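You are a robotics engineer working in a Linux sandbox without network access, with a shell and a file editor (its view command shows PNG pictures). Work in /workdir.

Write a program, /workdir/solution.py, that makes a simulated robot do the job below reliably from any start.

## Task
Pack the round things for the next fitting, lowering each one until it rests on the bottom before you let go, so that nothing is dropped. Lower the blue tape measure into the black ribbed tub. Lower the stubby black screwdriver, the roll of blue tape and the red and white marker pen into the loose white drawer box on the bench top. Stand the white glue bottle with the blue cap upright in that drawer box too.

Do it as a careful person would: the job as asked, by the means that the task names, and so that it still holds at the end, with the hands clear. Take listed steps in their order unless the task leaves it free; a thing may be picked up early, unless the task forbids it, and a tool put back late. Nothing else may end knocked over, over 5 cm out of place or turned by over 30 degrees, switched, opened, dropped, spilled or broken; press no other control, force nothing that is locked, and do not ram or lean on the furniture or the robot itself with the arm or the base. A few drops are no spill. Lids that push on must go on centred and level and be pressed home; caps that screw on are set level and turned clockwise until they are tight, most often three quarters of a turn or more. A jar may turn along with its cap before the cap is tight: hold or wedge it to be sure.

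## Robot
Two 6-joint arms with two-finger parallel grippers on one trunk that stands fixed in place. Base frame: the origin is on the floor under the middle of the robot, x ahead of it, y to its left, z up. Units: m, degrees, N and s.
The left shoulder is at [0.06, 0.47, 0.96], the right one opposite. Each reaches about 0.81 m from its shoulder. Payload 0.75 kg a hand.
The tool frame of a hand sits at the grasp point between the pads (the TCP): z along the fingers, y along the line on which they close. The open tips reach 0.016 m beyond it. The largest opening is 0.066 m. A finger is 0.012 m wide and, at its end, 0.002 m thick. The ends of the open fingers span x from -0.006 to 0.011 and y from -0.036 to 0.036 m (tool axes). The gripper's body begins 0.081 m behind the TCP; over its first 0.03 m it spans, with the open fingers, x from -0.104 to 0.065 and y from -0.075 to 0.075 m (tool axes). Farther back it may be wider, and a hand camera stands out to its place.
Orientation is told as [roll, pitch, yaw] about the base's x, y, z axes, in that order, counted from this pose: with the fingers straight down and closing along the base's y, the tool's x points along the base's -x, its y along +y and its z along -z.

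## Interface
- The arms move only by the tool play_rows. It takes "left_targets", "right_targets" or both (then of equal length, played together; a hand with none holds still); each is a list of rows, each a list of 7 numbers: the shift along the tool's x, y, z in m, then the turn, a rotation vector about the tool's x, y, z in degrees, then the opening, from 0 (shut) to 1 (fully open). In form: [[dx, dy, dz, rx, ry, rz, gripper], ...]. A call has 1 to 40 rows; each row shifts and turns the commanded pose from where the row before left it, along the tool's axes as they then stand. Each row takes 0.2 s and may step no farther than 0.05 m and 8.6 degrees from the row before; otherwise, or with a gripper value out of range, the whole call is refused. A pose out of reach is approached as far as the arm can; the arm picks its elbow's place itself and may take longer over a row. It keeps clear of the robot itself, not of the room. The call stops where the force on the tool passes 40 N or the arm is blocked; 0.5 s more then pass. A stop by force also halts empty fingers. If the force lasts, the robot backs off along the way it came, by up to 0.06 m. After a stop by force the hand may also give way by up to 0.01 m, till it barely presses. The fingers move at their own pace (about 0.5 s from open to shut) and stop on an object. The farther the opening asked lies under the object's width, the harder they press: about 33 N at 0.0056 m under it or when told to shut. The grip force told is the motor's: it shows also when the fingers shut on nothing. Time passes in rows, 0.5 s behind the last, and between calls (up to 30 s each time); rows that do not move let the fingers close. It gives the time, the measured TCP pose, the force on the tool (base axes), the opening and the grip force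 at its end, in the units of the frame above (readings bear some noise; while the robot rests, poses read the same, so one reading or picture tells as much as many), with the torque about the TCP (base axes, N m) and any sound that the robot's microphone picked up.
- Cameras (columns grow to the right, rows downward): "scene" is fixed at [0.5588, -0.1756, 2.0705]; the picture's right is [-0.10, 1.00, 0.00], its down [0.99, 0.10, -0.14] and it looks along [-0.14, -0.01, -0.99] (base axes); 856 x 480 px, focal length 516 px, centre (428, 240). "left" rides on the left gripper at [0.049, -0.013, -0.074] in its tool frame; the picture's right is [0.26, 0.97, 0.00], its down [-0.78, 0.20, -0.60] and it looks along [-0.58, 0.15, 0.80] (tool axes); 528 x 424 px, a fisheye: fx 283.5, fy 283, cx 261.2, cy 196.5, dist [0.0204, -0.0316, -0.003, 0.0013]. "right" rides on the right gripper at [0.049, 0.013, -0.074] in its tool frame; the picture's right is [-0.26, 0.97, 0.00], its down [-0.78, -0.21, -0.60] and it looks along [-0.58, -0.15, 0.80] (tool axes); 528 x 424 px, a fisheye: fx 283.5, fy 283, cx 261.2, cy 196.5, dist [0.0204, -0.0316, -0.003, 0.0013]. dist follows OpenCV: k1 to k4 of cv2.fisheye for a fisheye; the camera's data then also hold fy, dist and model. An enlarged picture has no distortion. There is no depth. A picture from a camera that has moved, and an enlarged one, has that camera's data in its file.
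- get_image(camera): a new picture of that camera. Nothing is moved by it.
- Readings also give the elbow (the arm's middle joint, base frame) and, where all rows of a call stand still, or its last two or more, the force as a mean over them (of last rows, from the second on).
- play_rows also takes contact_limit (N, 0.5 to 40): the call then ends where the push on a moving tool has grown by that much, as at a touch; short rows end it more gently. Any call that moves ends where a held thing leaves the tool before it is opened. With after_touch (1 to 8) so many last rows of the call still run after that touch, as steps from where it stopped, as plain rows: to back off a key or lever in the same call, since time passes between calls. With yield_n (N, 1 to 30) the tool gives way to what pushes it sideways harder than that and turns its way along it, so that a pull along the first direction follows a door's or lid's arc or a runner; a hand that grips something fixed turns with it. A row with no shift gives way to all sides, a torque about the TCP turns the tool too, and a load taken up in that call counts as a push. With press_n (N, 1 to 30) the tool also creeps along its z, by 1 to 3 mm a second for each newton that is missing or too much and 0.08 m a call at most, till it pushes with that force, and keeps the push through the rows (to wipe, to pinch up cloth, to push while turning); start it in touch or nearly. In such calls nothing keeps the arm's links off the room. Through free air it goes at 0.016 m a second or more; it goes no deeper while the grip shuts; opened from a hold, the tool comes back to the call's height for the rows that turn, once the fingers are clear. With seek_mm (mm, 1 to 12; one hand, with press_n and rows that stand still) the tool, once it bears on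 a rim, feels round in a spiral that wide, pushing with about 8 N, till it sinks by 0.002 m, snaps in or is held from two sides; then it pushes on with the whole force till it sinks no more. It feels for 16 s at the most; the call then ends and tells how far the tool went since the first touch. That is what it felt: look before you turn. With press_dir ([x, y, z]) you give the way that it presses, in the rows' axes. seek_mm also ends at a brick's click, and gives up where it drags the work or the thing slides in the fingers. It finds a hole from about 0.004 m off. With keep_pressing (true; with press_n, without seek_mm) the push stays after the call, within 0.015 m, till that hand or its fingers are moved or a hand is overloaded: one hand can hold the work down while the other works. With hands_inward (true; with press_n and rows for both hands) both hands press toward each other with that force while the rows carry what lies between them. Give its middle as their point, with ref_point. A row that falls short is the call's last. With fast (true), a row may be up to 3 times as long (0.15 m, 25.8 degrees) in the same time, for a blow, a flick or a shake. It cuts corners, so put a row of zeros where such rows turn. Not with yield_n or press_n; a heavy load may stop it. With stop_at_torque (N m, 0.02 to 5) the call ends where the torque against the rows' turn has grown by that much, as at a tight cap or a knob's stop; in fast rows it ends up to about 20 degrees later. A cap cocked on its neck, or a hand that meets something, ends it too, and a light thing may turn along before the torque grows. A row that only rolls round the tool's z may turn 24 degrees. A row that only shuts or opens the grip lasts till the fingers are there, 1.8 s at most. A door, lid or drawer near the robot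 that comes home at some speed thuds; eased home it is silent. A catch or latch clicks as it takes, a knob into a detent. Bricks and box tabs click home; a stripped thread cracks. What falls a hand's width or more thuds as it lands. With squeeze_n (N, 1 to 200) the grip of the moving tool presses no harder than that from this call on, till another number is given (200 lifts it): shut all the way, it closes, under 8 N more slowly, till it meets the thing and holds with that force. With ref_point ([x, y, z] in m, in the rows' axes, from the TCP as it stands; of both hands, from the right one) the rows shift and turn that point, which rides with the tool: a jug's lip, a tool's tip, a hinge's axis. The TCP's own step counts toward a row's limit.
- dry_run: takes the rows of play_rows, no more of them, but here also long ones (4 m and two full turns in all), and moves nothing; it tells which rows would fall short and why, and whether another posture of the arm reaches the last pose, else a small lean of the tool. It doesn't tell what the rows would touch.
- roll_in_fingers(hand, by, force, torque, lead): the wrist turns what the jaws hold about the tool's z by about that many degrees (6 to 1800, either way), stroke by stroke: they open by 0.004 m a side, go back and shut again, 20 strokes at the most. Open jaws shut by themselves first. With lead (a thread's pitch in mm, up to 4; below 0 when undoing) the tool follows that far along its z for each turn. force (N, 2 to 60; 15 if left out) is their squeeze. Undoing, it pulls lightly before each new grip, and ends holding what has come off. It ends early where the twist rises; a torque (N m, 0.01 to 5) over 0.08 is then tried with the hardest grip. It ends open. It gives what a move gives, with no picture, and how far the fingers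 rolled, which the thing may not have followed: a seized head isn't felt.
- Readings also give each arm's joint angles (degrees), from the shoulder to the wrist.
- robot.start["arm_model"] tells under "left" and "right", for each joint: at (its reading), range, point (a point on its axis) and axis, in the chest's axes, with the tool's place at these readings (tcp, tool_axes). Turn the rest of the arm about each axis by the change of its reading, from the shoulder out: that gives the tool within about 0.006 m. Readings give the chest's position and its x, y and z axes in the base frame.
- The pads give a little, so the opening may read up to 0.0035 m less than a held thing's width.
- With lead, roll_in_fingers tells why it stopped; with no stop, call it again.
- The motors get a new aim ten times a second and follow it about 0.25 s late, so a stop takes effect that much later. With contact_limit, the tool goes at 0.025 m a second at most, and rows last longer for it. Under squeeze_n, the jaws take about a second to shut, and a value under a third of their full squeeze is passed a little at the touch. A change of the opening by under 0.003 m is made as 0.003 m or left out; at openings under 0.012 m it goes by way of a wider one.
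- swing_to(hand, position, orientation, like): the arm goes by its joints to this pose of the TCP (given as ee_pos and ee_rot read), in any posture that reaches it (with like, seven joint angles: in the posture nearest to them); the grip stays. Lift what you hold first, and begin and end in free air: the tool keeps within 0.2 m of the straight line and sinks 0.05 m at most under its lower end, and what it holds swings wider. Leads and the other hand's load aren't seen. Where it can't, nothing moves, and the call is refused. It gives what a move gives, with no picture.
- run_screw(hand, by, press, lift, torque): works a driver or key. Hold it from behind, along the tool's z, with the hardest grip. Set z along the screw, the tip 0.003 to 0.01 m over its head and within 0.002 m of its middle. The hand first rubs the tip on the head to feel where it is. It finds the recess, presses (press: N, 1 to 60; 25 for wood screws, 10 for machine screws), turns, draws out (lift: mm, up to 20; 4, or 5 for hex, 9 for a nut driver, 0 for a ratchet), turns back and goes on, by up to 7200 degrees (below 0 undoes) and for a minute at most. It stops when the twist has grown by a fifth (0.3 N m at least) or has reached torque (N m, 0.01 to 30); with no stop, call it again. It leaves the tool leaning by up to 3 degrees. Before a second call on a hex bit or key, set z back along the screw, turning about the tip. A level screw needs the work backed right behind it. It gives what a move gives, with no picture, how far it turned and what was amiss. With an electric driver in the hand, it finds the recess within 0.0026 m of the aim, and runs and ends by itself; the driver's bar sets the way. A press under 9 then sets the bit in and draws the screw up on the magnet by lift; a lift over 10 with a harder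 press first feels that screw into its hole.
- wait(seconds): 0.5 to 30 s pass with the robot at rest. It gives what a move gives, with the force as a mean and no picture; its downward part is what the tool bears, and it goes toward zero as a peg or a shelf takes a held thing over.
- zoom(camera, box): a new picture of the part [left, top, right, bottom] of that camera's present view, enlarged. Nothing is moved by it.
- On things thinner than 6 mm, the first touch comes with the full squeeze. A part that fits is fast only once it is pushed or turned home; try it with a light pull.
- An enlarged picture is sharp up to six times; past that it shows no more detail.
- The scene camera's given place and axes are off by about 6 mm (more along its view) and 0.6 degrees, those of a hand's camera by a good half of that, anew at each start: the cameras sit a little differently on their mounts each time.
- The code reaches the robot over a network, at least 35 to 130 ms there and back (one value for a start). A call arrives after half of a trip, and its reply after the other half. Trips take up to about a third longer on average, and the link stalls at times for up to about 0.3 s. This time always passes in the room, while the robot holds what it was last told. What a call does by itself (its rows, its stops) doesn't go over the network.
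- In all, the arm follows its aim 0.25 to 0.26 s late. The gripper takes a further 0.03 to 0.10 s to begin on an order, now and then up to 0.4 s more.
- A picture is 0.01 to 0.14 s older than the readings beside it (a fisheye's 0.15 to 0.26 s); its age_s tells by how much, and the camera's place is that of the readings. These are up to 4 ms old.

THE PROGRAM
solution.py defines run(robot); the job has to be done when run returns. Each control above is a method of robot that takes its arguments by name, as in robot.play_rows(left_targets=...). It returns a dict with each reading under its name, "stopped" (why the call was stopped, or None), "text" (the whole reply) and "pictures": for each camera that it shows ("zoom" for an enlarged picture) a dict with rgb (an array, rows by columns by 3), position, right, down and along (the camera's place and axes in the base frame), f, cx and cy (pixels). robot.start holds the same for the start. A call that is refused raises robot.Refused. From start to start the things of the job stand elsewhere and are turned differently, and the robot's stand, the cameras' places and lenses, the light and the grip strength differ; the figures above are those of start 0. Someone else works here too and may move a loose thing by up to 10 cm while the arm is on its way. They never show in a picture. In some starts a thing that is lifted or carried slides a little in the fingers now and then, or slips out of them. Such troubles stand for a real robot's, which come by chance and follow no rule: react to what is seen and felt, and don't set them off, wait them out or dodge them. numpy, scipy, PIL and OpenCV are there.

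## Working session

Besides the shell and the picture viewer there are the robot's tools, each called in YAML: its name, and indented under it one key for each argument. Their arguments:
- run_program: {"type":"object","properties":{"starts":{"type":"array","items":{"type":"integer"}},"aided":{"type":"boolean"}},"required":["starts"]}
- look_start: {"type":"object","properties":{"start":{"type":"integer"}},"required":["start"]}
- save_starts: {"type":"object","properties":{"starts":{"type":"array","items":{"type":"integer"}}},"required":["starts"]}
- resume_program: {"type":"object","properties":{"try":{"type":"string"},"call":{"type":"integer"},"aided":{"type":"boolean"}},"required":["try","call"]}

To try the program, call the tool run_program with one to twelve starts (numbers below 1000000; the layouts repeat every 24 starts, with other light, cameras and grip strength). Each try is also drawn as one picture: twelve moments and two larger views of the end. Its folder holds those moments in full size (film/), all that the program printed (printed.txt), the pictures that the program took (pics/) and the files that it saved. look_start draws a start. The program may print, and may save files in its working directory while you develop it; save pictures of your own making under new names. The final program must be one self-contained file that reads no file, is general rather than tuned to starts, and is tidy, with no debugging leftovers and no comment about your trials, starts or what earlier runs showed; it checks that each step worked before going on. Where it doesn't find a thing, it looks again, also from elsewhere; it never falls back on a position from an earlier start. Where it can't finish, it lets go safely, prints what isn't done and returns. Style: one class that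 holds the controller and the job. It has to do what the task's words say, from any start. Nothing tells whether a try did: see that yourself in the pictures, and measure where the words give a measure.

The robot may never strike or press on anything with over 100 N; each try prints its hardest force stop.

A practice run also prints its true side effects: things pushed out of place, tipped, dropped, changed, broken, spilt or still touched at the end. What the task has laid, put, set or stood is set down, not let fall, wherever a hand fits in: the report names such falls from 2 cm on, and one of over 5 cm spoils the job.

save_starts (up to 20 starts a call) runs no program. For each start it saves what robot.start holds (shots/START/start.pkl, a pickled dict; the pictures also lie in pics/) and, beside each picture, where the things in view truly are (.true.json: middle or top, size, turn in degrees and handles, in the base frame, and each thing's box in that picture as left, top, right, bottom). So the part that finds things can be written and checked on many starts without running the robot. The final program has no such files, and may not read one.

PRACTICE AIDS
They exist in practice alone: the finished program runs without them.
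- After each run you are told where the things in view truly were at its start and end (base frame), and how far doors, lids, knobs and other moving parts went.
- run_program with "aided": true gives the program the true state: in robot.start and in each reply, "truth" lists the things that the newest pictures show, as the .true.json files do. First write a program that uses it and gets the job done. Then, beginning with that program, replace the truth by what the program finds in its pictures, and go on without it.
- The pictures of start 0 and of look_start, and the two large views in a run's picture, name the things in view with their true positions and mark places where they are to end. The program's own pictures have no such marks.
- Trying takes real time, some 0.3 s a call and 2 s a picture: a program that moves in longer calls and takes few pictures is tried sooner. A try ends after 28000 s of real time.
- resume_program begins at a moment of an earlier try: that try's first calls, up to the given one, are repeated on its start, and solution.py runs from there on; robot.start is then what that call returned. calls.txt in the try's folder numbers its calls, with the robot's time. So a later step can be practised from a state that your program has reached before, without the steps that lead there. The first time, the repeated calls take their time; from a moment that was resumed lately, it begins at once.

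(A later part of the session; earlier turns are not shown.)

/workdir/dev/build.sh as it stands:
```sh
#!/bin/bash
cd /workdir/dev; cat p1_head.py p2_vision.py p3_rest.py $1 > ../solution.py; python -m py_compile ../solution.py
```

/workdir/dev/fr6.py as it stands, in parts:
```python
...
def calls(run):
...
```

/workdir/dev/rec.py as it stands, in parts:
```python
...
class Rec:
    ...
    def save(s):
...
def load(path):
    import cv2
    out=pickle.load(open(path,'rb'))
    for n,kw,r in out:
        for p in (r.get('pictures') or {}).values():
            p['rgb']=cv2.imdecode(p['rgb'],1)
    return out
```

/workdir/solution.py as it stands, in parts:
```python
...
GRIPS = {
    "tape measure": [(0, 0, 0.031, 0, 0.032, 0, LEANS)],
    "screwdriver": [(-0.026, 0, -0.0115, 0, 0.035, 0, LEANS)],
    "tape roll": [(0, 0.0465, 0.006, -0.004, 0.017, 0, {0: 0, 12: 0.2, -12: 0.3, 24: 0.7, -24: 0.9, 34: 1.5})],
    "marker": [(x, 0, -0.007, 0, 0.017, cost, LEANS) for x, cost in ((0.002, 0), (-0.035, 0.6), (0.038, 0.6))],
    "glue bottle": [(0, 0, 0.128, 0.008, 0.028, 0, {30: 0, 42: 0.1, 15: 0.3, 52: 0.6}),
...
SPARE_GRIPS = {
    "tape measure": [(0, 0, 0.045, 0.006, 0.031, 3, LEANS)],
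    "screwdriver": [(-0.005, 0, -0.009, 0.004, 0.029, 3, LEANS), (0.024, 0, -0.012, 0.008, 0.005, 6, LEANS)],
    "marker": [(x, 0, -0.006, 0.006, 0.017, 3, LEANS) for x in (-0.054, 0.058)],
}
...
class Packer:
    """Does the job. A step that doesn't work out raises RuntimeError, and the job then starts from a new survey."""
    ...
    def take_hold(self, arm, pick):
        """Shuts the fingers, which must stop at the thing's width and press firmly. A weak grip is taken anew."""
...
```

View /workdir/runs/047_start60006/film.png

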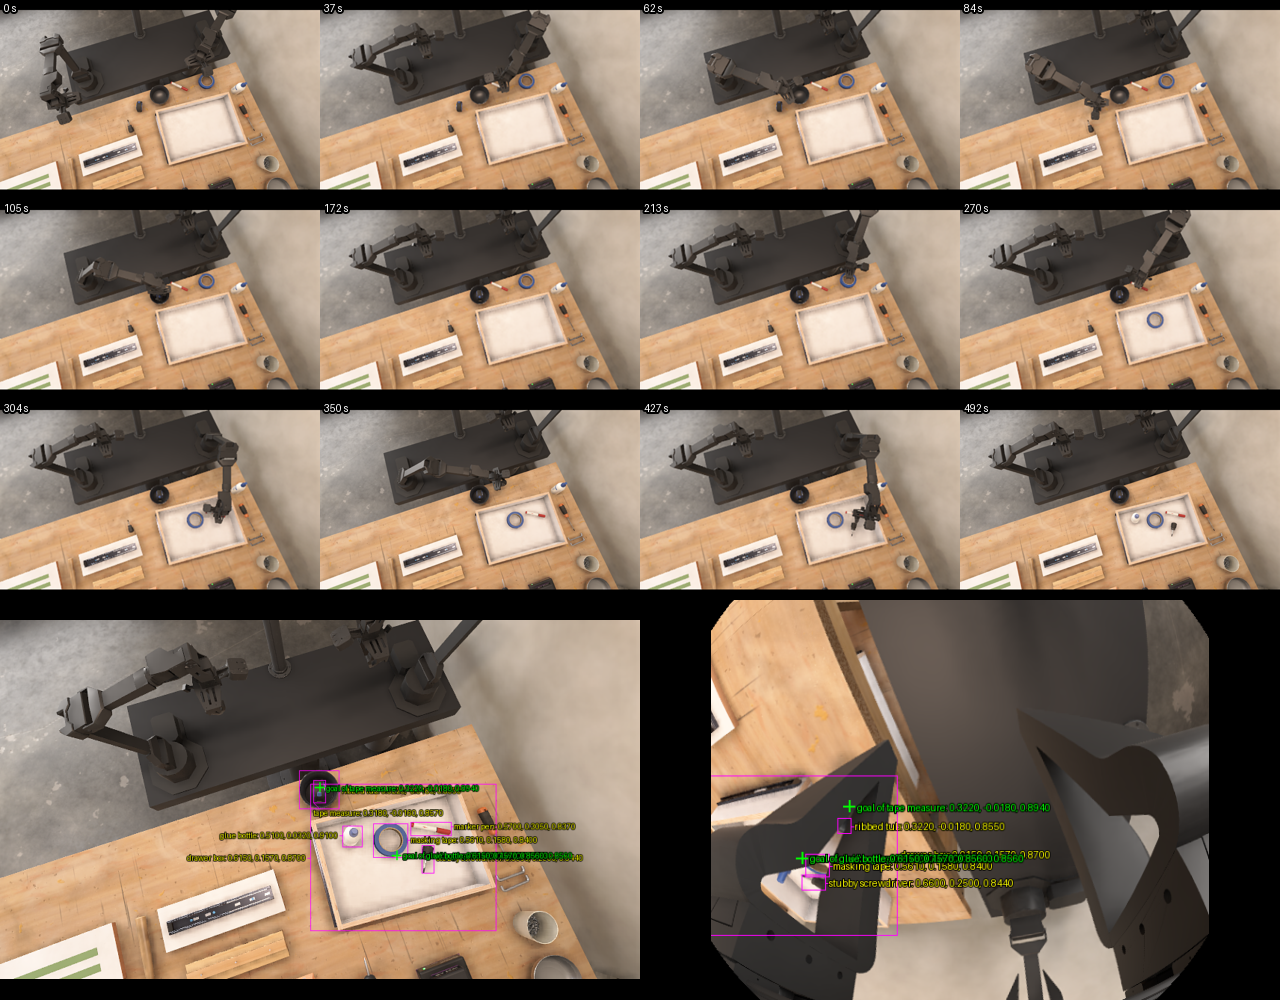

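```bash
cd /workdir/dev; cat > inject.py <<'E'
GRIPS['screwdriver']=GRIPS['screwdriver']+SPARE_GRIPS['screwdriver']
P.delays['screwdriver']=1
E
echo '# forced shaft grip test' >> ../solution.py
```

```text
(no output)
```

run_program:
  starts: [60006,3006]

```text
start 60006: the program ran to its end; ended at 432 s after 265 calls; force stops 0; side effects: none; picture: runs/048_start60006/film.png
truly, at the start (base frame, m): tape measure middle [0.348, -0.174, 0.853], turned 159.0 degrees; ribbed tub middle [0.322, -0.018, 0.855], turned -161.0 degrees; stubby screwdriver middle [0.454, -0.279, 0.836], turned -176.0 degrees; drawer box middle [0.615, 0.157, 0.87], turned 86.0 degrees; masking tape middle [0.324, 0.343, 0.832], turned 156.0 degrees; marker pen middle [0.296, 0.142, 0.829], turned 45.0 degrees; glue bottle middle [0.457, 0.512, 0.902], turned -49.0 degrees; glue bottle cap middle [0.457, 0.512, 0.976], turned -49.0 degrees; side panel middle [0.595, -0.45, 0.835], turned -90.0 degrees
truly, at the end (base frame, m): tape measure middle [0.319, -0.018, 0.857], turned -16.0 degrees; ribbed tub middle [0.322, -0.018, 0.855], turned -161.0 degrees; stubby screwdriver middle [0.594, 0.215, 0.844], turned -18.0 degrees; drawer box middle [0.615, 0.157, 0.87], turned 86.0 degrees; masking tape middle [0.616, 0.312, 0.84], turned -142.0 degrees; marker pen middle [0.579, 0.148, 0.837], turned 179.0 degrees; glue bottle middle [0.512, 0.079, 0.91], turned -115.0 degrees
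truly, parts that move: first runner screw slides from 0 (shut) to 12 (open) mm: 0 at the start, 0 to 0 on the way, 0 at the end; left release lever of the drawer box slides from 0 (shut) to 4 (open) mm: -0 at the start, -0 to -0 on the way, -0 at the end; second runner screw slides from 0 (shut) to 12 (open) mm: 0 at the start, 0 to 0 on the way, 0 at the end; third runner screw slides from 0 (shut) to 12 (open) mm: 0 at the start, 0 to 0 on the way, 0 at the end; first nail slides from 0 (shut) to 14 (open) mm: 0 at the start, 0 to 0 on the way, 0 at the end; drill chuck turns from 0 (shut) to 360 (open) degrees: 0 at the start, 0 to 0 on the way, 0 at the end; right release lever of the drawer box slides from 0 (shut) to 4 (open) mm: -0 at the start, -0 to -0 on the way, -0 at the end

start 3006: the program ran to its end; ended at 426 s after 266 calls; force stops 0; side effects: none; picture: runs/048_start3006/film.png
truly, at the start (base frame, m): tape measure middle [0.348, -0.174, 0.853], turned 159.0 degrees; ribbed tub middle [0.322, -0.018, 0.855], turned -161.0 degrees; stubby screwdriver middle [0.454, -0.279, 0.836], turned -176.0 degrees; drawer box middle [0.615, 0.157, 0.87], turned 86.0 degrees; masking tape middle [0.324, 0.343, 0.832], turned 156.0 degrees; marker pen middle [0.296, 0.142, 0.829], turned 45.0 degrees; glue bottle middle [0.457, 0.512, 0.902], turned -49.0 degrees; glue bottle cap middle [0.457, 0.512, 0.976], turned -49.0 degrees; side panel middle [0.595, -0.45, 0.835], turned -90.0 degrees
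truly, at the end (base frame, m): tape measure middle [0.317, -0.015, 0.857], turned -15.0 degrees; ribbed tub middle [0.322, -0.018, 0.855], turned -161.0 degrees; stubby screwdriver middle [0.579, 0.324, 0.844], turned 42.0 degrees; drawer box middle [0.615, 0.157, 0.87], turned 86.0 degrees; masking tape middle [0.554, 0.096, 0.84], turned 91.0 degrees; marker pen middle [0.573, 0.208, 0.837], turned 151.0 degrees; glue bottle middle [0.624, 0.266, 0.91], turned -84.0 degrees
truly, parts that move: left release lever of the drawer box slides from 0 (shut) to 4 (open) mm: -0 at the start, -0 to -0 on the way, -0 at the end; first runner screw slides from 0 (shut) to 12 (open) mm: 0 at the start, 0 to 0 on the way, 0 at the end; second runner screw slides from 0 (shut) to 12 (open) mm: 0 at the start, 0 to 0 on the way, 0 at the end; third runner screw slides from 0 (shut) to 12 (open) mm: 0 at the start, 0 to 0 on the way, 0 at the end; first nail slides from 0 (shut) to 14 (open) mm: 0 at the start, 0 to 0 on the way, 0 at the end; drill chuck turns from 0 (shut) to 360 (open) degrees: 0 at the start, 0 to 0 on the way, 0 at the end; right release lever of the drawer box slides from 0 (shut) to 4 (open) mm: -0 at the start, -0 to -0 on the way, -0 at the end
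```

```bash
cd /workdir/dev; mv inject.py inject.shaft.off; ls inject*; python - <<'E'
import pickle
for d in ('048_start60006','048_start3006'):
    log=pickle.load(open(f'/workdir/runs/{d}/log.pkl','rb')); print(d)
    for i,(n,k,r) in enumerate(log):
        if n=='play_rows' and k.get('squeeze_n'):
            h='left' if 'left_targets' in k else 'right'
            print('  ',i,h,r['clock'],r[h+'_width'],r[h+'_grip_force'])
E
./build.sh; cd ..; wc -l solution.py; awk 'length>120' solution.py | wc -l; python -m pyflakes solution.py 2>/dev/null; diff dev/final_v1.py solution.py
```

```text
inject.blind.off
inject.off
inject.shaft.off
048_start60006
   42 right 75.6 0.0314 29.7
   81 right 148.5 0.0052 30.2
   121 left 217.9 0.034 29.7
   160 left 277.9 0.0174 23.3
   199 left 336.0 0.0155 29.9
   238 left 394.2 0.0278 17.8
048_start3006
   42 right 74.0 0.0316 32.4
   81 right 145.2 0.0051 32.4
   120 left 213.3 0.0338 32.0
   161 left 277.1 0.0181 22.4
   199 left 331.1 0.0154 32.6
   239 left 389.0 0.0275 19.8
1333 solution.py
0
100c100
< PLATFORM_FRONT, PLATFORM_TOP, SHOULDER_TOP = 0.185, 0.84, 1.0
---
> PLATFORM_FRONT, PLATFORM_TOP, SHOULDER_TOP = 0.118, 0.83, 1.0   # the front is counted from the shoulders
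268a269
> # The more one costs, the longer the thing must have waited for a better way.
285,287c286,289
< def grips_on(name, spare):
<     """The ways to hold a thing: its pose in the tool frame, the width gripped and a cost."""
<     for x, y, tips, pad, width, cost, leans in GRIPS[name] + (SPARE_GRIPS.get(name, []) if spare else []):
---
> def grips_on(name, delays):
>     """The ways to hold a thing that has been delayed so often: its pose in the tool frame, the width and a cost."""
>     spare = [grip for grip in SPARE_GRIPS.get(name, []) if grip[5] <= 1.5 * delays]
>     for x, y, tips, pad, width, cost, leans in GRIPS[name] + spare:
1000,1003c1002,1006
<         layers = [(x < PLATFORM_FRONT) * PLATFORM_TOP, self.clutter * (BENCH + CLUTTER_HEIGHT),
<                   (carry(np.linalg.inv(self.bench_corner), points)[..., 1] > WALL_GAP) * 3.0]
<         for arm in self.arms.values():
<             layers.append((np.hypot(x - arm.true.shoulder[0], y - arm.true.shoulder[1]) < 0.085) * SHOULDER_TOP)
---
>         shoulders = np.array([self.arms[hand].true.shoulder for hand in ("right", "left")])
>         layers = [(x < np.interp(y, shoulders[:, 1], shoulders[:, 0]) + PLATFORM_FRONT) * PLATFORM_TOP,
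>                   (carry(np.linalg.inv(self.bench_corner), points)[..., 1] > WALL_GAP) * 3.0,
>                   self.clutter * (BENCH + CLUTTER_HEIGHT)]
>         layers += [(np.hypot(x - shoulder[0], y - shoulder[1]) < 0.085) * SHOULDER_TOP for shoulder in shoulders]
1118c1121
<             for grip in grips_on(name, spare=self.delays[name] > 0):
---
>             for grip in grips_on(name, self.delays[name]):
1214,1221c1217
<         squeeze, width = SHAPES[name].squeeze, pick.grip.width
<         self.set_opening(arm, 0, rows=5, squeeze_n=squeeze)
<         for _ in range(8):
<             if self.reading[f"{arm.hand}_grip_force"] < 0.6 * squeeze:
<                 self.play(arm, np.array([arm.command] * 3), 0)
<         if abs(self.reading[f"{arm.hand}_width"] - width) > min(0.007, 0.6 * width):
<             self.set_opening(arm, pick.opening)
<             raise RuntimeError(f"the fingers haven't closed on the {name} as they should")
---
>         self.take_hold(arm, pick)
1224a1221,1233
> 
>     def take_hold(self, arm, pick):
>         """Shuts the fingers, which must stop at the thing's width and press firmly. A weak grip is taken anew."""
>         name, width = pick.grip.name, pick.grip.width
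>         for _ in range(4):
>             self.set_opening(arm, 0, rows=5, squeeze_n=SHAPES[name].squeeze)
>             fits = abs(self.reading[f"{arm.hand}_width"] - width) < min(0.007, 0.6 * width)
>             if fits and self.reading[f"{arm.hand}_grip_force"] > 0.5 * SHAPES[name].squeeze:
>                 return
>             self.set_opening(arm, pick.opening)
>             if not fits:
>                 break
>         raise RuntimeError(f"the fingers haven't closed on the {name} as they should")
```

```bash
cd /workdir; python - <<'E'
import pickle, solution as S
start=pickle.load(open('shots/0/start.pkl','rb'))
class Mock:
    def __init__(s,seq): s.start=start; s.seq=list(seq); s.calls=[]
    def play_rows(s,right_targets,**k):
        o=right_targets[-1][-1]*0.066; w,f=s.seq.pop(0) if o==0 else (o,0.1); s.calls.append('shut' if o==0 else 'open')
        return {**start,'right_width':w,'right_grip_force':f,'stopped':None}
pick=S.Record(grip=S.Record(name='screwdriver',width=0.005),opening=0.027)
for label,seq in (('weak, weak, firm',[(.0059,4),(.0059,3.5),(.0052,27)]),('always weak',[(.0059,4)]*4),('empty',[(0,26)]),('firm',[(.005,30)])):
    m=Mock(seq); P=S.Packer(m)
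    try: P.take_hold(P.arms['right'],pick); r='holds'
    except RuntimeError as e: r=str(e)
    print(label,'->',m.calls,r)
E
grep -n "open(\|pickle\|workdir\|truth" solution.py
```

```text
weak, weak, firm -> ['shut', 'open', 'shut', 'open', 'shut'] holds
always weak -> ['shut', 'open', 'shut', 'open', 'shut', 'open', 'shut', 'open'] the fingers haven't closed on the screwdriver as they should
empty -> ['shut', 'open'] the fingers haven't closed on the screwdriver as they should
firm -> ['shut'] holds
```

run_program:
  starts: [80004,80005,80006,80007,80008,80009,80010,80011,80012,80013,80014,80015]

```text
start 80004: the program ran to its end; ended at 424 s after 266 calls; force stops 0; side effects: none; picture: runs/049_start80004/film.png
truly, at the start (base frame, m): tape measure middle [0.433, -0.151, 0.853], turned 8.0 degrees; ribbed tub middle [0.33, -0.05, 0.855], turned -90.0 degrees; stubby screwdriver middle [0.37, -0.279, 0.836], turned -112.0 degrees; drawer box middle [0.67, 0.119, 0.87], turned 91.0 degrees; masking tape middle [0.359, 0.365, 0.832], turned 66.0 degrees; marker pen middle [0.342, 0.12, 0.829], turned 100.0 degrees; glue bottle middle [0.332, 0.534, 0.902], turned 129.0 degrees; glue bottle cap middle [0.332, 0.534, 0.976], turned 129.0 degrees
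truly, at the end (base frame, m): tape measure middle [0.329, -0.05, 0.857], turned -1.0 degrees; ribbed tub middle [0.33, -0.05, 0.855], turned -90.0 degrees; stubby screwdriver middle [0.702, 0.251, 0.844], turned 2.0 degrees; drawer box middle [0.67, 0.119, 0.87], turned 91.0 degrees; masking tape middle [0.627, 0.152, 0.84], turned 149.0 degrees; marker pen middle [0.608, 0.274, 0.837], turned -150.0 degrees; glue bottle middle [0.564, 0.056, 0.91], turned 38.0 degrees
truly, parts that move: first runner screw slides from 0 (shut) to 12 (open) mm: 0 at the start, 0 to 0 on the way, 0 at the end; second runner screw slides from 0 (shut) to 12 (open) mm: 0 at the start, 0 to 0 on the way, 0 at the end; third runner screw slides from 0 (shut) to 12 (open) mm: 0 at the start, 0 to 0 on the way, 0 at the end; left release lever of the drawer box slides from 0 (shut) to 4 (open) mm: -0 at the start, -0 to -0 on the way, -0 at the end; first nail slides from 0 (shut) to 14 (open) mm: 0 at the start, 0 to 0 on the way, 0 at the end; spare battery release button turns from 0 (shut) to 12 (open) degrees: -0 at the start, -0 to -0 on the way, -0 at the end; drill chuck turns from 0 (shut) to 360 (open) degrees: 0 at the start, 0 to 0 on the way, 0 at the end; drill battery release button turns from 0 (shut) to 12 (open) degrees: -0 at the start, -0 to -0 on the way, -0 at the end

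start 80005: the program ran to its end; ended at 386 s after 238 calls; force stops 0; side effects: none; picture: runs/049_start80005/film.png
truly, at the start (base frame, m): tape measure middle [0.4, -0.387, 0.853], turned 15.0 degrees; ribbed tub middle [0.33, -0.15, 0.855], turned -90.0 degrees; stubby screwdriver middle [0.362, -0.284, 0.836], turned -89.0 degrees; drawer box middle [0.634, 0.036, 0.87], turned 100.0 degrees; masking tape middle [0.327, 0.248, 0.832], turned -169.0 degrees; marker pen middle [0.33, 0.076, 0.829], turned -91.0 degrees; glue bottle middle [0.4, 0.491, 0.902], turned -140.0 degrees; glue bottle cap middle [0.4, 0.491, 0.976], turned -140.0 degrees
truly, at the end (base frame, m): tape measure middle [0.333, -0.148, 0.857], turned 0.0 degrees; ribbed tub middle [0.33, -0.15, 0.855], turned -90.0 degrees; stubby screwdriver middle [0.602, -0.116, 0.844], turned -165.0 degrees; drawer box middle [0.634, 0.036, 0.87], turned 100.0 degrees; masking tape middle [0.587, 0.049, 0.84], turned -95.0 degrees; marker pen middle [0.581, 0.159, 0.837], turned 0.0 degrees; glue bottle middle [0.652, 0.224, 0.91], turned 130.0 degrees
truly, parts that move: right release lever of the drawer box slides from 0 (shut) to 4 (open) mm: -0 at the start, -0 to -0 on the way, -0 at the end; first runner screw slides from 0 (shut) to 12 (open) mm: 0 at the start, 0 to 0 on the way, 0 at the end; second runner screw slides from 0 (shut) to 12 (open) mm: 0 at the start, 0 to 0 on the way, 0 at the end; left release lever of the drawer box slides from 0 (shut) to 4 (open) mm: -0 at the start, -0 to -0 on the way, -0 at the end; drill chuck turns from 0 (shut) to 360 (open) degrees: 0 at the start, 0 to 0 on the way, 0 at the end; drill trigger slides from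 0 (shut) to 8 (open) mm: -0 at the start, -0 to -0 on the way, -0 at the end; drill battery release button turns from 0 (shut) to 12 (open) degrees: -0 at the start, -0 to -0 on the way, -0 at the end; direction switch slides from 0 (shut) to 8 (open) mm: 0 at the start, 0 to 0 on the way, 0 at the end
Trouble: the tape roll is no longer where it was

start 80006: the program ran to its end; ended at 447 s after 265 calls; force stops 0; side effects: none; picture: runs/049_start80006/film.png
truly, at the start (base frame, m): tape measure middle [0.447, -0.231, 0.853], turned -19.0 degrees; ribbed tub middle [0.289, -0.166, 0.855], turned -105.0 degrees; stubby screwdriver middle [0.322, -0.39, 0.836], turned -132.0 degrees; drawer box middle [0.586, 0.107, 0.87], turned 96.0 degrees; masking tape middle [0.281, 0.251, 0.832], turned 60.0 degrees; marker pen middle [0.315, 0.064, 0.829], turned -128.0 degrees; glue bottle middle [0.271, 0.415, 0.902], turned 132.0 degrees; glue bottle cap middle [0.271, 0.415, 0.976], turned 132.0 degrees
truly, at the end (base frame, m): tape measure middle [0.288, -0.164, 0.857], turned -1.0 degrees; ribbed tub middle [0.289, -0.166, 0.855], turned -105.0 degrees; stubby screwdriver middle [0.612, 0.219, 0.844], turned -17.0 degrees; drawer box middle [0.586, 0.107, 0.87], turned 96.0 degrees; masking tape middle [0.53, 0.112, 0.84], turned 34.0 degrees; marker pen middle [0.504, 0.23, 0.837], turned 45.0 degrees; glue bottle middle [0.625, 0.294, 0.91], turned 67.0 degrees
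truly, parts that move: right release lever of the drawer box slides from 0 (shut) to 4 (open) mm: -0 at the start, -0 to -0 on the way, -0 at the end; first runner screw slides from 0 (shut) to 12 (open) mm: 0 at the start, 0 to 0 on the way, 0 at the end; second runner screw slides from 0 (shut) to 12 (open) mm: 0 at the start, 0 to 0 on the way, 0 at the end; left release lever of the drawer box slides from 0 (shut) to 4 (open) mm: -0 at the start, -0 to -0 on the way, -0 at the end; first nail slides from 0 (shut) to 14 (open) mm: 0 at the start, 0 to 0 on the way, 0 at the end; drill chuck turns from 0 (shut) to 360 (open) degrees: 0 at the start, 0 to 0 on the way, 0 at the end; third runner screw slides from 0 (shut) to 12 (open) mm: 0 at the start, 0 to 0 on the way, 0 at the end; third nail slides from 0 (shut) to 14 (open) mm: 0 at the start, 0 to 0 on the way, 0 at the end

start 80007: the program ran to its end; ended at 356 s after 224 calls; force stops 0; side effects: none; picture: runs/049_start80007/film.png
truly, at the start (base frame, m): tape measure middle [0.537, -0.266, 0.853], turned 139.0 degrees; ribbed tub middle [0.308, -0.164, 0.855], turned -164.0 degrees; stubby screwdriver middle [0.309, -0.326, 0.836], turned -59.0 degrees; drawer box middle [0.6, 0.05, 0.87], turned -90.0 degrees; masking tape middle [0.313, 0.209, 0.832], turned -169.0 degrees; marker pen middle [0.294, 0.012, 0.829], turned -42.0 degrees; glue bottle middle [0.41, 0.391, 0.902], turned -92.0 degrees; glue bottle cap middle [0.41, 0.391, 0.976], turned -92.0 degrees
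truly, at the end (base frame, m): tape measure middle [0.307, -0.163, 0.857], turned 0.0 degrees; ribbed tub middle [0.308, -0.164, 0.855], turned -164.0 degrees; stubby screwdriver middle [0.54, -0.078, 0.844], turned -166.0 degrees; drawer box middle [0.6, 0.05, 0.87], turned -90.0 degrees; masking tape middle [0.544, 0.072, 0.84], turned 146.0 degrees; marker pen middle [0.543, 0.193, 0.837], turned 0.0 degrees; glue bottle middle [0.657, 0.232, 0.91], turned -162.0 degrees
truly, parts that move: left release lever of the drawer box slides from 0 (shut) to 4 (open) mm: -0 at the start, -0 to -0 on the way, -0 at the end; first runner screw slides from 0 (shut) to 12 (open) mm: 0 at the start, 0 to 0 on the way, 0 at the end; second runner screw slides from 0 (shut) to 12 (open) mm: 0 at the start, 0 to 0 on the way, 0 at the end; right release lever of the drawer box slides from 0 (shut) to 4 (open) mm: -0 at the start, -0 to -0 on the way, -0 at the end; drill chuck turns from 0 (shut) to 360 (open) degrees: 0 at the start, 0 to 0 on the way, 0 at the end; drill battery release button turns from 0 (shut) to 12 (open) degrees: -0 at the start, -0 to -0 on the way, -0 at the end; drill trigger slides from 0 (shut) to 8 (open) mm: -0 at the start, -0 to -0 on the way, -0 at the end; direction switch slides from 0 (shut) to 8 (open) mm: 0 at the start, 0 to 0 on the way, 0 at the end

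start 80008: the program ran to its end; ended at 345 s after 227 calls; force stops 0; side effects: none; picture: runs/049_start80008/film.png
truly, at the start (base frame, m): tape measure middle [0.403, -0.289, 0.853], turned 99.0 degrees; ribbed tub middle [0.33, -0.15, 0.855], turned -90.0 degrees; stubby screwdriver middle [0.327, -0.392, 0.836], turned -7.0 degrees; drawer box middle [0.621, 0.014, 0.87], turned 92.0 degrees; masking tape middle [0.331, 0.305, 0.832], turned -150.0 degrees; marker pen middle [0.316, 0.005, 0.829], turned -99.0 degrees; glue bottle middle [0.397, 0.455, 0.902], turned 109.0 degrees; glue bottle cap middle [0.397, 0.455, 0.976], turned 109.0 degrees
truly, at the end (base frame, m): tape measure middle [0.328, -0.148, 0.857], turned -1.0 degrees; ribbed tub middle [0.33, -0.15, 0.855], turned -90.0 degrees; stubby screwdriver middle [0.589, -0.114, 0.844], turned 41.0 degrees; drawer box middle [0.621, 0.014, 0.87], turned 92.0 degrees; masking tape middle [0.577, 0.044, 0.84], turned 171.0 degrees; marker pen middle [0.557, 0.152, 0.837], turned 0.0 degrees; glue bottle middle [0.653, 0.208, 0.91], turned 49.0 degrees
truly, parts that move: right release lever of the drawer box slides from 0 (shut) to 4 (open) mm: -0 at the start, -0 to -0 on the way, -0 at the end; first runner screw slides from 0 (shut) to 12 (open) mm: 0 at the start, 0 to 0 on the way, 0 at the end; second runner screw slides from 0 (shut) to 12 (open) mm: 0 at the start, 0 to 0 on the way, 0 at the end; left release lever of the drawer box slides from 0 (shut) to 4 (open) mm: -0 at the start, -0 to -0 on the way, -0 at the end; drill chuck turns from 0 (shut) to 360 (open) degrees: 0 at the start, 0 to 0 on the way, 0 at the end; direction switch slides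 from 0 (shut) to 8 (open) mm: 0 at the start, 0 to 0 on the way, 0 at the end; spare battery release button turns from 0 (shut) to 12 (open) degrees: -0 at the start, -0 to -0 on the way, -0 at the end

start 80009: the program ran to its end; ended at 343 s after 225 calls; force stops 0; side effects: none; picture: runs/049_start80009/film.png
truly, at the start (base frame, m): tape measure middle [0.475, -0.425, 0.853], turned 106.0 degrees; ribbed tub middle [0.314, -0.158, 0.855], turned -26.0 degrees; stubby screwdriver middle [0.322, -0.441, 0.836], turned -49.0 degrees; drawer box middle [0.637, 0.022, 0.87], turned 87.0 degrees; masking tape middle [0.321, 0.261, 0.832], turned 107.0 degrees; marker pen middle [0.334, -0.002, 0.829], turned -30.0 degrees; glue bottle middle [0.439, 0.485, 0.902], turned -79.0 degrees; glue bottle cap middle [0.439, 0.485, 0.976], turned -79.0 degrees
truly, at the end (base frame, m): tape measure middle [0.312, -0.157, 0.857], turned 14.0 degrees; ribbed tub middle [0.314, -0.158, 0.855], turned -26.0 degrees; stubby screwdriver middle [0.629, -0.108, 0.844], turned -2.0 degrees; drawer box middle [0.637, 0.022, 0.87], turned 87.0 degrees; masking tape middle [0.581, 0.034, 0.84], turned 170.0 degrees; marker pen middle [0.609, 0.14, 0.837], turned -15.0 degrees; glue bottle middle [0.629, 0.205, 0.91], turned 177.0 degrees
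truly, parts that move: right release lever of the drawer box slides from 0 (shut) to 4 (open) mm: -0 at the start, -0 to -0 on the way, -0 at the end; first runner screw slides from 0 (shut) to 12 (open) mm: 0 at the start, 0 to 0 on the way, 0 at the end; second runner screw slides from 0 (shut) to 12 (open) mm: 0 at the start, 0 to 0 on the way, 0 at the end; left release lever of the drawer box slides from 0 (shut) to 4 (open) mm: -0 at the start, -0 to -0 on the way, -0 at the end; first nail slides from 0 (shut) to 14 (open) mm: 0 at the start, 0 to 0 on the way, 0 at the end; third runner screw slides from 0 (shut) to 12 (open) mm: 0 at the start, 0 to 0 on the way, 0 at the end; drill chuck turns from 0 (shut) to 360 (open) degrees: 0 at the start, 0 to 0 on the way, 0 at the end; drill battery release button turns from 0 (shut) to 12 (open) degrees: -0 at the start, -0 to -0 on the way, -0 at the end

start 80010: the program ran to its end; ended at 411 s after 266 calls; force stops 0; side effects: none; picture: runs/049_start80010/film.png
truly, at the start (base frame, m): tape measure middle [0.543, -0.228, 0.853], turned -16.0 degrees; ribbed tub middle [0.369, -0.074, 0.855], turned -108.0 degrees; stubby screwdriver middle [0.344, -0.328, 0.836], turned -100.0 degrees; drawer box middle [0.65, 0.1, 0.87], turned -90.0 degrees; masking tape middle [0.38, 0.239, 0.832], turned 79.0 degrees; marker pen middle [0.359, 0.143, 0.829], turned -178.0 degrees; glue bottle middle [0.428, 0.411, 0.902], turned -14.0 degrees; glue bottle cap middle [0.428, 0.411, 0.976], turned -14.0 degrees; third runner screw middle [0.645, -0.595, 0.847], slid to 0.0 (shut 0.0, open 0.012); side panel middle [0.645, -0.5, 0.835], turned -90.0 degrees
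truly, at the end (base frame, m): tape measure middle [0.37, -0.073, 0.857], turned 14.0 degrees; ribbed tub middle [0.369, -0.074, 0.855], turned -108.0 degrees; stubby screwdriver middle [0.697, 0.231, 0.844], turned 1.0 degrees; drawer box middle [0.65, 0.1, 0.87], turned -90.0 degrees; masking tape middle [0.609, 0.119, 0.84], turned 33.0 degrees; marker pen middle [0.615, 0.254, 0.837], turned -150.0 degrees; glue bottle middle [0.545, 0.278, 0.91], turned -10.0 degrees
truly, parts that move: third runner screw slides from 0 (shut) to 12 (open) mm: 0 at the start, 0 to 0 on the way, 0 at the end; first runner screw slides from 0 (shut) to 12 (open) mm: 0 at the start, 0 to 0 on the way, 0 at the end; second runner screw slides from 0 (shut) to 12 (open) mm: 0 at the start, 0 to 0 on the way, 0 at the end; right release lever of the drawer box slides from 0 (shut) to 4 (open) mm: -0 at the start, -0 to -0 on the way, -0 at the end; drill chuck turns from 0 (shut) to 360 (open) degrees: 0 at the start, 0 to 0 on the way, 0 at the end; first nail slides from 0 (shut) to 14 (open) mm: 0 at the start, 0 to 0 on the way, 0 at the end

start 80011: the program ran to its end; ended at 342 s after 225 calls; force stops 0; side effects: none; picture: runs/049_start80011/film.png
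truly, at the start (base frame, m): tape measure middle [0.313, -0.247, 0.853], turned -160.0 degrees; ribbed tub middle [0.363, -0.101, 0.855], turned 99.0 degrees; stubby screwdriver middle [0.367, -0.38, 0.836], turned -128.0 degrees; drawer box middle [0.647, 0.013, 0.87], turned -94.0 degrees; masking tape middle [0.361, 0.268, 0.832], turned -83.0 degrees; marker pen middle [0.242, 0.118, 0.829], turned 116.0 degrees; glue bottle middle [0.403, 0.46, 0.902], turned 49.0 degrees; glue bottle cap middle [0.403, 0.46, 0.976], turned 49.0 degrees
truly, at the end (base frame, m): tape measure middle [0.364, -0.105, 0.857], turned 134.0 degrees; ribbed tub middle [0.363, -0.101, 0.855], turned 99.0 degrees; stubby screwdriver middle [0.566, -0.128, 0.844], turned -178.0 degrees; drawer box middle [0.647, 0.013, 0.87], turned -94.0 degrees; masking tape middle [0.622, 0.082, 0.84], turned -13.0 degrees; marker pen middle [0.587, 0.17, 0.837], turned -1.0 degrees; glue bottle middle [0.539, 0.021, 0.91], turned -47.0 degrees
truly, parts that move: left release lever of the drawer box slides from 0 (shut) to 4 (open) mm: -0 at the start, -0 to -0 on the way, -0 at the end; first runner screw slides from 0 (shut) to 12 (open) mm: 0 at the start, 0 to 0 on the way, 0 at the end; second runner screw slides from 0 (shut) to 12 (open) mm: 0 at the start, 0 to 0 on the way, 0 at the end; right release lever of the drawer box slides from 0 (shut) to 4 (open) mm: -0 at the start, -0 to -0 on the way, -0 at the end; first nail slides from 0 (shut) to 14 (open) mm: 0 at the start, 0 to 0 on the way, 0 at the end; third runner screw slides from 0 (shut) to 12 (open) mm: 0 at the start, 0 to 0 on the way, 0 at the end; second nail slides from 0 (shut) to 14 (open) mm: 0 at the start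, 0 to 0 on the way, 0 at the end; third nail slides from 0 (shut) to 14 (open) mm: 0 at the start, 0 to 0 on the way, 0 at the end

start 80012: the program ran to its end; ended at 361 s after 220 calls; force stops 0; side effects: none; picture: runs/049_start80012/film.png
truly, at the start (base frame, m): tape measure middle [0.347, -0.388, 0.853], turned 127.0 degrees; ribbed tub middle [0.293, -0.123, 0.855], turned -179.0 degrees; stubby screwdriver middle [0.386, -0.283, 0.836], turned -140.0 degrees; drawer box middle [0.597, 0.083, 0.87], turned 90.0 degrees; masking tape middle [0.287, 0.302, 0.832], turned -108.0 degrees; marker pen middle [0.287, 0.006, 0.829], turned 160.0 degrees; glue bottle middle [0.427, 0.451, 0.902], turned 85.0 degrees; glue bottle cap middle [0.427, 0.451, 0.976], turned 85.0 degrees
truly, at the end (base frame, m): tape measure middle [0.293, -0.122, 0.857], turned 135.0 degrees; ribbed tub middle [0.293, -0.123, 0.855], turned -179.0 degrees; stubby screwdriver middle [0.529, -0.059, 0.844], turned -162.0 degrees; drawer box middle [0.597, 0.083, 0.87], turned 90.0 degrees; masking tape middle [0.587, 0.241, 0.84], turned -30.0 degrees; marker pen middle [0.576, 0.12, 0.837], turned 150.0 degrees; glue bottle middle [0.502, 0.085, 0.91], turned 30.0 degrees
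truly, parts that move: right release lever of the drawer box slides from 0 (shut) to 4 (open) mm: -0 at the start, -0 to -0 on the way, -0 at the end; first runner screw slides from 0 (shut) to 12 (open) mm: 0 at the start, 0 to 0 on the way, 0 at the end; second runner screw slides from 0 (shut) to 12 (open) mm: 0 at the start, 0 to 0 on the way, 0 at the end; third runner screw slides from 0 (shut) to 12 (open) mm: 0 at the start, 0 to 0 on the way, 0 at the end; left release lever of the drawer box slides from 0 (shut) to 4 (open) mm: -0 at the start, -0 to -0 on the way, -0 at the end; first nail slides from 0 (shut) to 14 (open) mm: 0 at the start, 0 to 0 on the way, 0 at the end; drill chuck turns from 0 (shut) to 360 (open) degrees: 0 at the start, 0 to 0 on the way, 0 at the end; drill battery release button turns from 0 (shut) to 12 (open) degrees: -0 at the start, -0 to -0 on the way, -0 at the end

start 80013: the program ran to its end; ended at 351 s after 225 calls; force stops 0; side effects: none; picture: runs/049_start80013/film.png
truly, at the start (base frame, m): tape measure middle [0.351, -0.258, 0.853], turned -28.0 degrees; ribbed tub middle [0.259, -0.06, 0.855], turned 172.0 degrees; stubby screwdriver middle [0.262, -0.273, 0.836], turned -100.0 degrees; drawer box middle [0.619, 0.08, 0.87], turned -83.0 degrees; masking tape middle [0.259, 0.398, 0.832], turned -165.0 degrees; marker pen middle [0.298, 0.099, 0.829], turned -65.0 degrees; glue bottle middle [0.381, 0.514, 0.902], turned -126.0 degrees; glue bottle cap middle [0.381, 0.514, 0.976], turned -126.0 degrees
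truly, at the end (base frame, m): tape measure middle [0.256, -0.06, 0.857], turned 16.0 degrees; ribbed tub middle [0.259, -0.06, 0.855], turned 172.0 degrees; stubby screwdriver middle [0.624, -0.047, 0.844], turned 13.0 degrees; drawer box middle [0.619, 0.08, 0.87], turned -83.0 degrees; masking tape middle [0.563, 0.094, 0.84], turned -92.0 degrees; marker pen middle [0.534, 0.213, 0.837], turned -29.0 degrees; glue bottle middle [0.609, 0.262, 0.91], turned -156.0 degrees
truly, parts that move: left release lever of the drawer box slides from 0 (shut) to 4 (open) mm: -0 at the start, -0 to -0 on the way, -0 at the end; first runner screw slides from 0 (shut) to 12 (open) mm: 0 at the start, 0 to 0 on the way, 0 at the end; second runner screw slides from 0 (shut) to 12 (open) mm: 0 at the start, 0 to 0 on the way, 0 at the end; third runner screw slides from 0 (shut) to 12 (open) mm: 0 at the start, 0 to 0 on the way, 0 at the end; right release lever of the drawer box slides from 0 (shut) to 4 (open) mm: -0 at the start, -0 to -0 on the way, -0 at the end; first nail slides from 0 (shut) to 14 (open) mm: 0 at the start, 0 to 0 on the way, 0 at the end; drill chuck turns from 0 (shut) to 360 (open) degrees: 0 at the start, 0 to 0 on the way, 0 at the end; drill battery release button turns from 0 (shut) to 12 (open) degrees: -0 at the start, -0 to -0 on the way, -0 at the end

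start 80014: the program ran to its end; ended at 521 s after 279 calls; force stops 0; side effects: none; picture: runs/049_start80014/film.png
truly, at the start (base frame, m): tape measure middle [0.514, -0.221, 0.853], turned 4.0 degrees; ribbed tub middle [0.285, -0.111, 0.855], turned -100.0 degrees; stubby screwdriver middle [0.31, -0.256, 0.836], turned 106.0 degrees; drawer box middle [0.557, 0.122, 0.87], turned 90.0 degrees; masking tape middle [0.278, 0.363, 0.832], turned 159.0 degrees; marker pen middle [0.323, 0.061, 0.829], turned 61.0 degrees; glue bottle middle [0.358, 0.541, 0.902], turned 3.0 degrees; glue bottle cap middle [0.358, 0.541, 0.976], turned 3.0 degrees
truly, at the end (base frame, m): tape measure middle [0.284, -0.109, 0.857], turned 15.0 degrees; ribbed tub middle [0.285, -0.111, 0.855], turned -100.0 degrees; stubby screwdriver middle [0.477, 0.232, 0.842], turned 141.0 degrees; drawer box middle [0.557, 0.122, 0.87], turned 90.0 degrees; masking tape middle [0.581, 0.274, 0.84], turned -139.0 degrees; marker pen middle [0.5, 0.095, 0.837], turned -90.0 degrees; glue bottle middle [0.472, 0.299, 0.91], turned 33.0 degrees; glue bottle cap middle [0.472, 0.299, 0.984], turned 33.0 degrees
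truly, parts that move: first runner screw slides from 0 (shut) to 12 (open) mm: 0 at the start, 0 to 0 on the way, 0 at the end; second runner screw slides from 0 (shut) to 12 (open) mm: 0 at the start, 0 to 0 on the way, 0 at the end; first nail slides from 0 (shut) to 14 (open) mm: 0 at the start, 0 to 0 on the way, 0 at the end; left release lever of the drawer box slides from 0 (shut) to 4 (open) mm: -0 at the start, -0 to -0 on the way, -0 at the end; drill chuck turns from 0 (shut) to 360 (open) degrees: 0 at the start, 0 to 0 on the way, 0 at the end; drill battery release button turns from 0 (shut) to 12 (open) degrees: -0 at the start, -0 to -0 on the way, -0 at the end; drill trigger slides from 0 (shut) to 8 (open) mm: -0 at the start, -0 to -0 on the way, -0 at the end; direction switch slides from 0 (shut) to 8 (open) mm: 0 at the start, 0 to 0 on the way, 0 at the end
Trouble: the screwdriver is no longer where it was

start 80015: the program ran to its end; ended at 348 s after 224 calls; force stops 0; side effects: none; picture: runs/049_start80015/film.png
truly, at the start (base frame, m): tape measure middle [0.462, -0.262, 0.853], turned 81.0 degrees; ribbed tub middle [0.328, -0.135, 0.855], turned -68.0 degrees; stubby screwdriver middle [0.304, -0.435, 0.836], turned 163.0 degrees; drawer box middle [0.6, 0.05, 0.87], turned -90.0 degrees; masking tape middle [0.311, 0.213, 0.832], turned -11.0 degrees; marker pen middle [0.335, 0.006, 0.829], turned -175.0 degrees; glue bottle middle [0.37, 0.393, 0.902], turned -10.0 degrees; glue bottle cap middle [0.37, 0.393, 0.976], turned -10.0 degrees
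truly, at the end (base frame, m): tape measure middle [0.328, -0.134, 0.857], turned 14.0 degrees; ribbed tub middle [0.328, -0.135, 0.855], turned -67.0 degrees; stubby screwdriver middle [0.54, -0.108, 0.844], turned 91.0 degrees; drawer box middle [0.6, 0.05, 0.87], turned -90.0 degrees; masking tape middle [0.546, 0.071, 0.84], turned -56.0 degrees; marker pen middle [0.541, 0.195, 0.837], turned -136.0 degrees; glue bottle middle [0.613, 0.17, 0.91], turned -45.0 degrees
truly, parts that move: left release lever of the drawer box slides from 0 (shut) to 4 (open) mm: -0 at the start, -0 to -0 on the way, -0 at the end; first runner screw slides from 0 (shut) to 12 (open) mm: 0 at the start, 0 to 0 on the way, 0 at the end; second runner screw slides from 0 (shut) to 12 (open) mm: 0 at the start, 0 to 0 on the way, 0 at the end; right release lever of the drawer box slides from 0 (shut) to 4 (open) mm: -0 at the start, -0 to -0 on the way, -0 at the end; third runner screw slides from 0 (shut) to 12 (open) mm: 0 at the start, 0 to 0 on the way, 0 at the end; first nail slides from 0 (shut) to 14 (open) mm: 0 at the start, 0 to 0 on the way, 0 at the end; second nail slides from 0 (shut) to 14 (open) mm: 0 at the start, 0 to 0 on the way, 0 at the end; drill chuck turns from 0 (shut) to 360 (open) degrees: 0 at the start, 0 to 0 on the way, 0 at the end
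```

```bash
cd /workdir; cmp solution.py runs/049_start80014/solution.py && echo same; python - <<'E'
from PIL import Image
import glob
ims=[]
for s in range(80004,80016):
    z=sorted(glob.glob(f'runs/049_start{s}/pics/*_zoom.png'))[-4:]
    import json,numpy as np
    q=Image.new('RGB',(1712,960))
    for k,f in enumerate(z): q.paste(Image.open(f),((k%2)*856,(k//2)*480))
    c=json.load(open(z[0].replace('.png','.json')))
    p=np.array([0.49,0.05,0.85])-c['position']; u=c['cx']+c['f']*(p@c['right'])/(p@c['along']); v=c['cy']+c['f']*(p@c['down'])/(p@c['along'])
    ims.append(q.crop((int(u-290),int(v-260),int(u+290),int(v+260))).resize((435,390)))
im=Image.new('RGB',(435*4,390*3))
for i,x in enumerate(ims): im.paste(x,((i%4)*435,(i//4)*390))
im.save('viz/ends049.png')
E
```

```text
same
```

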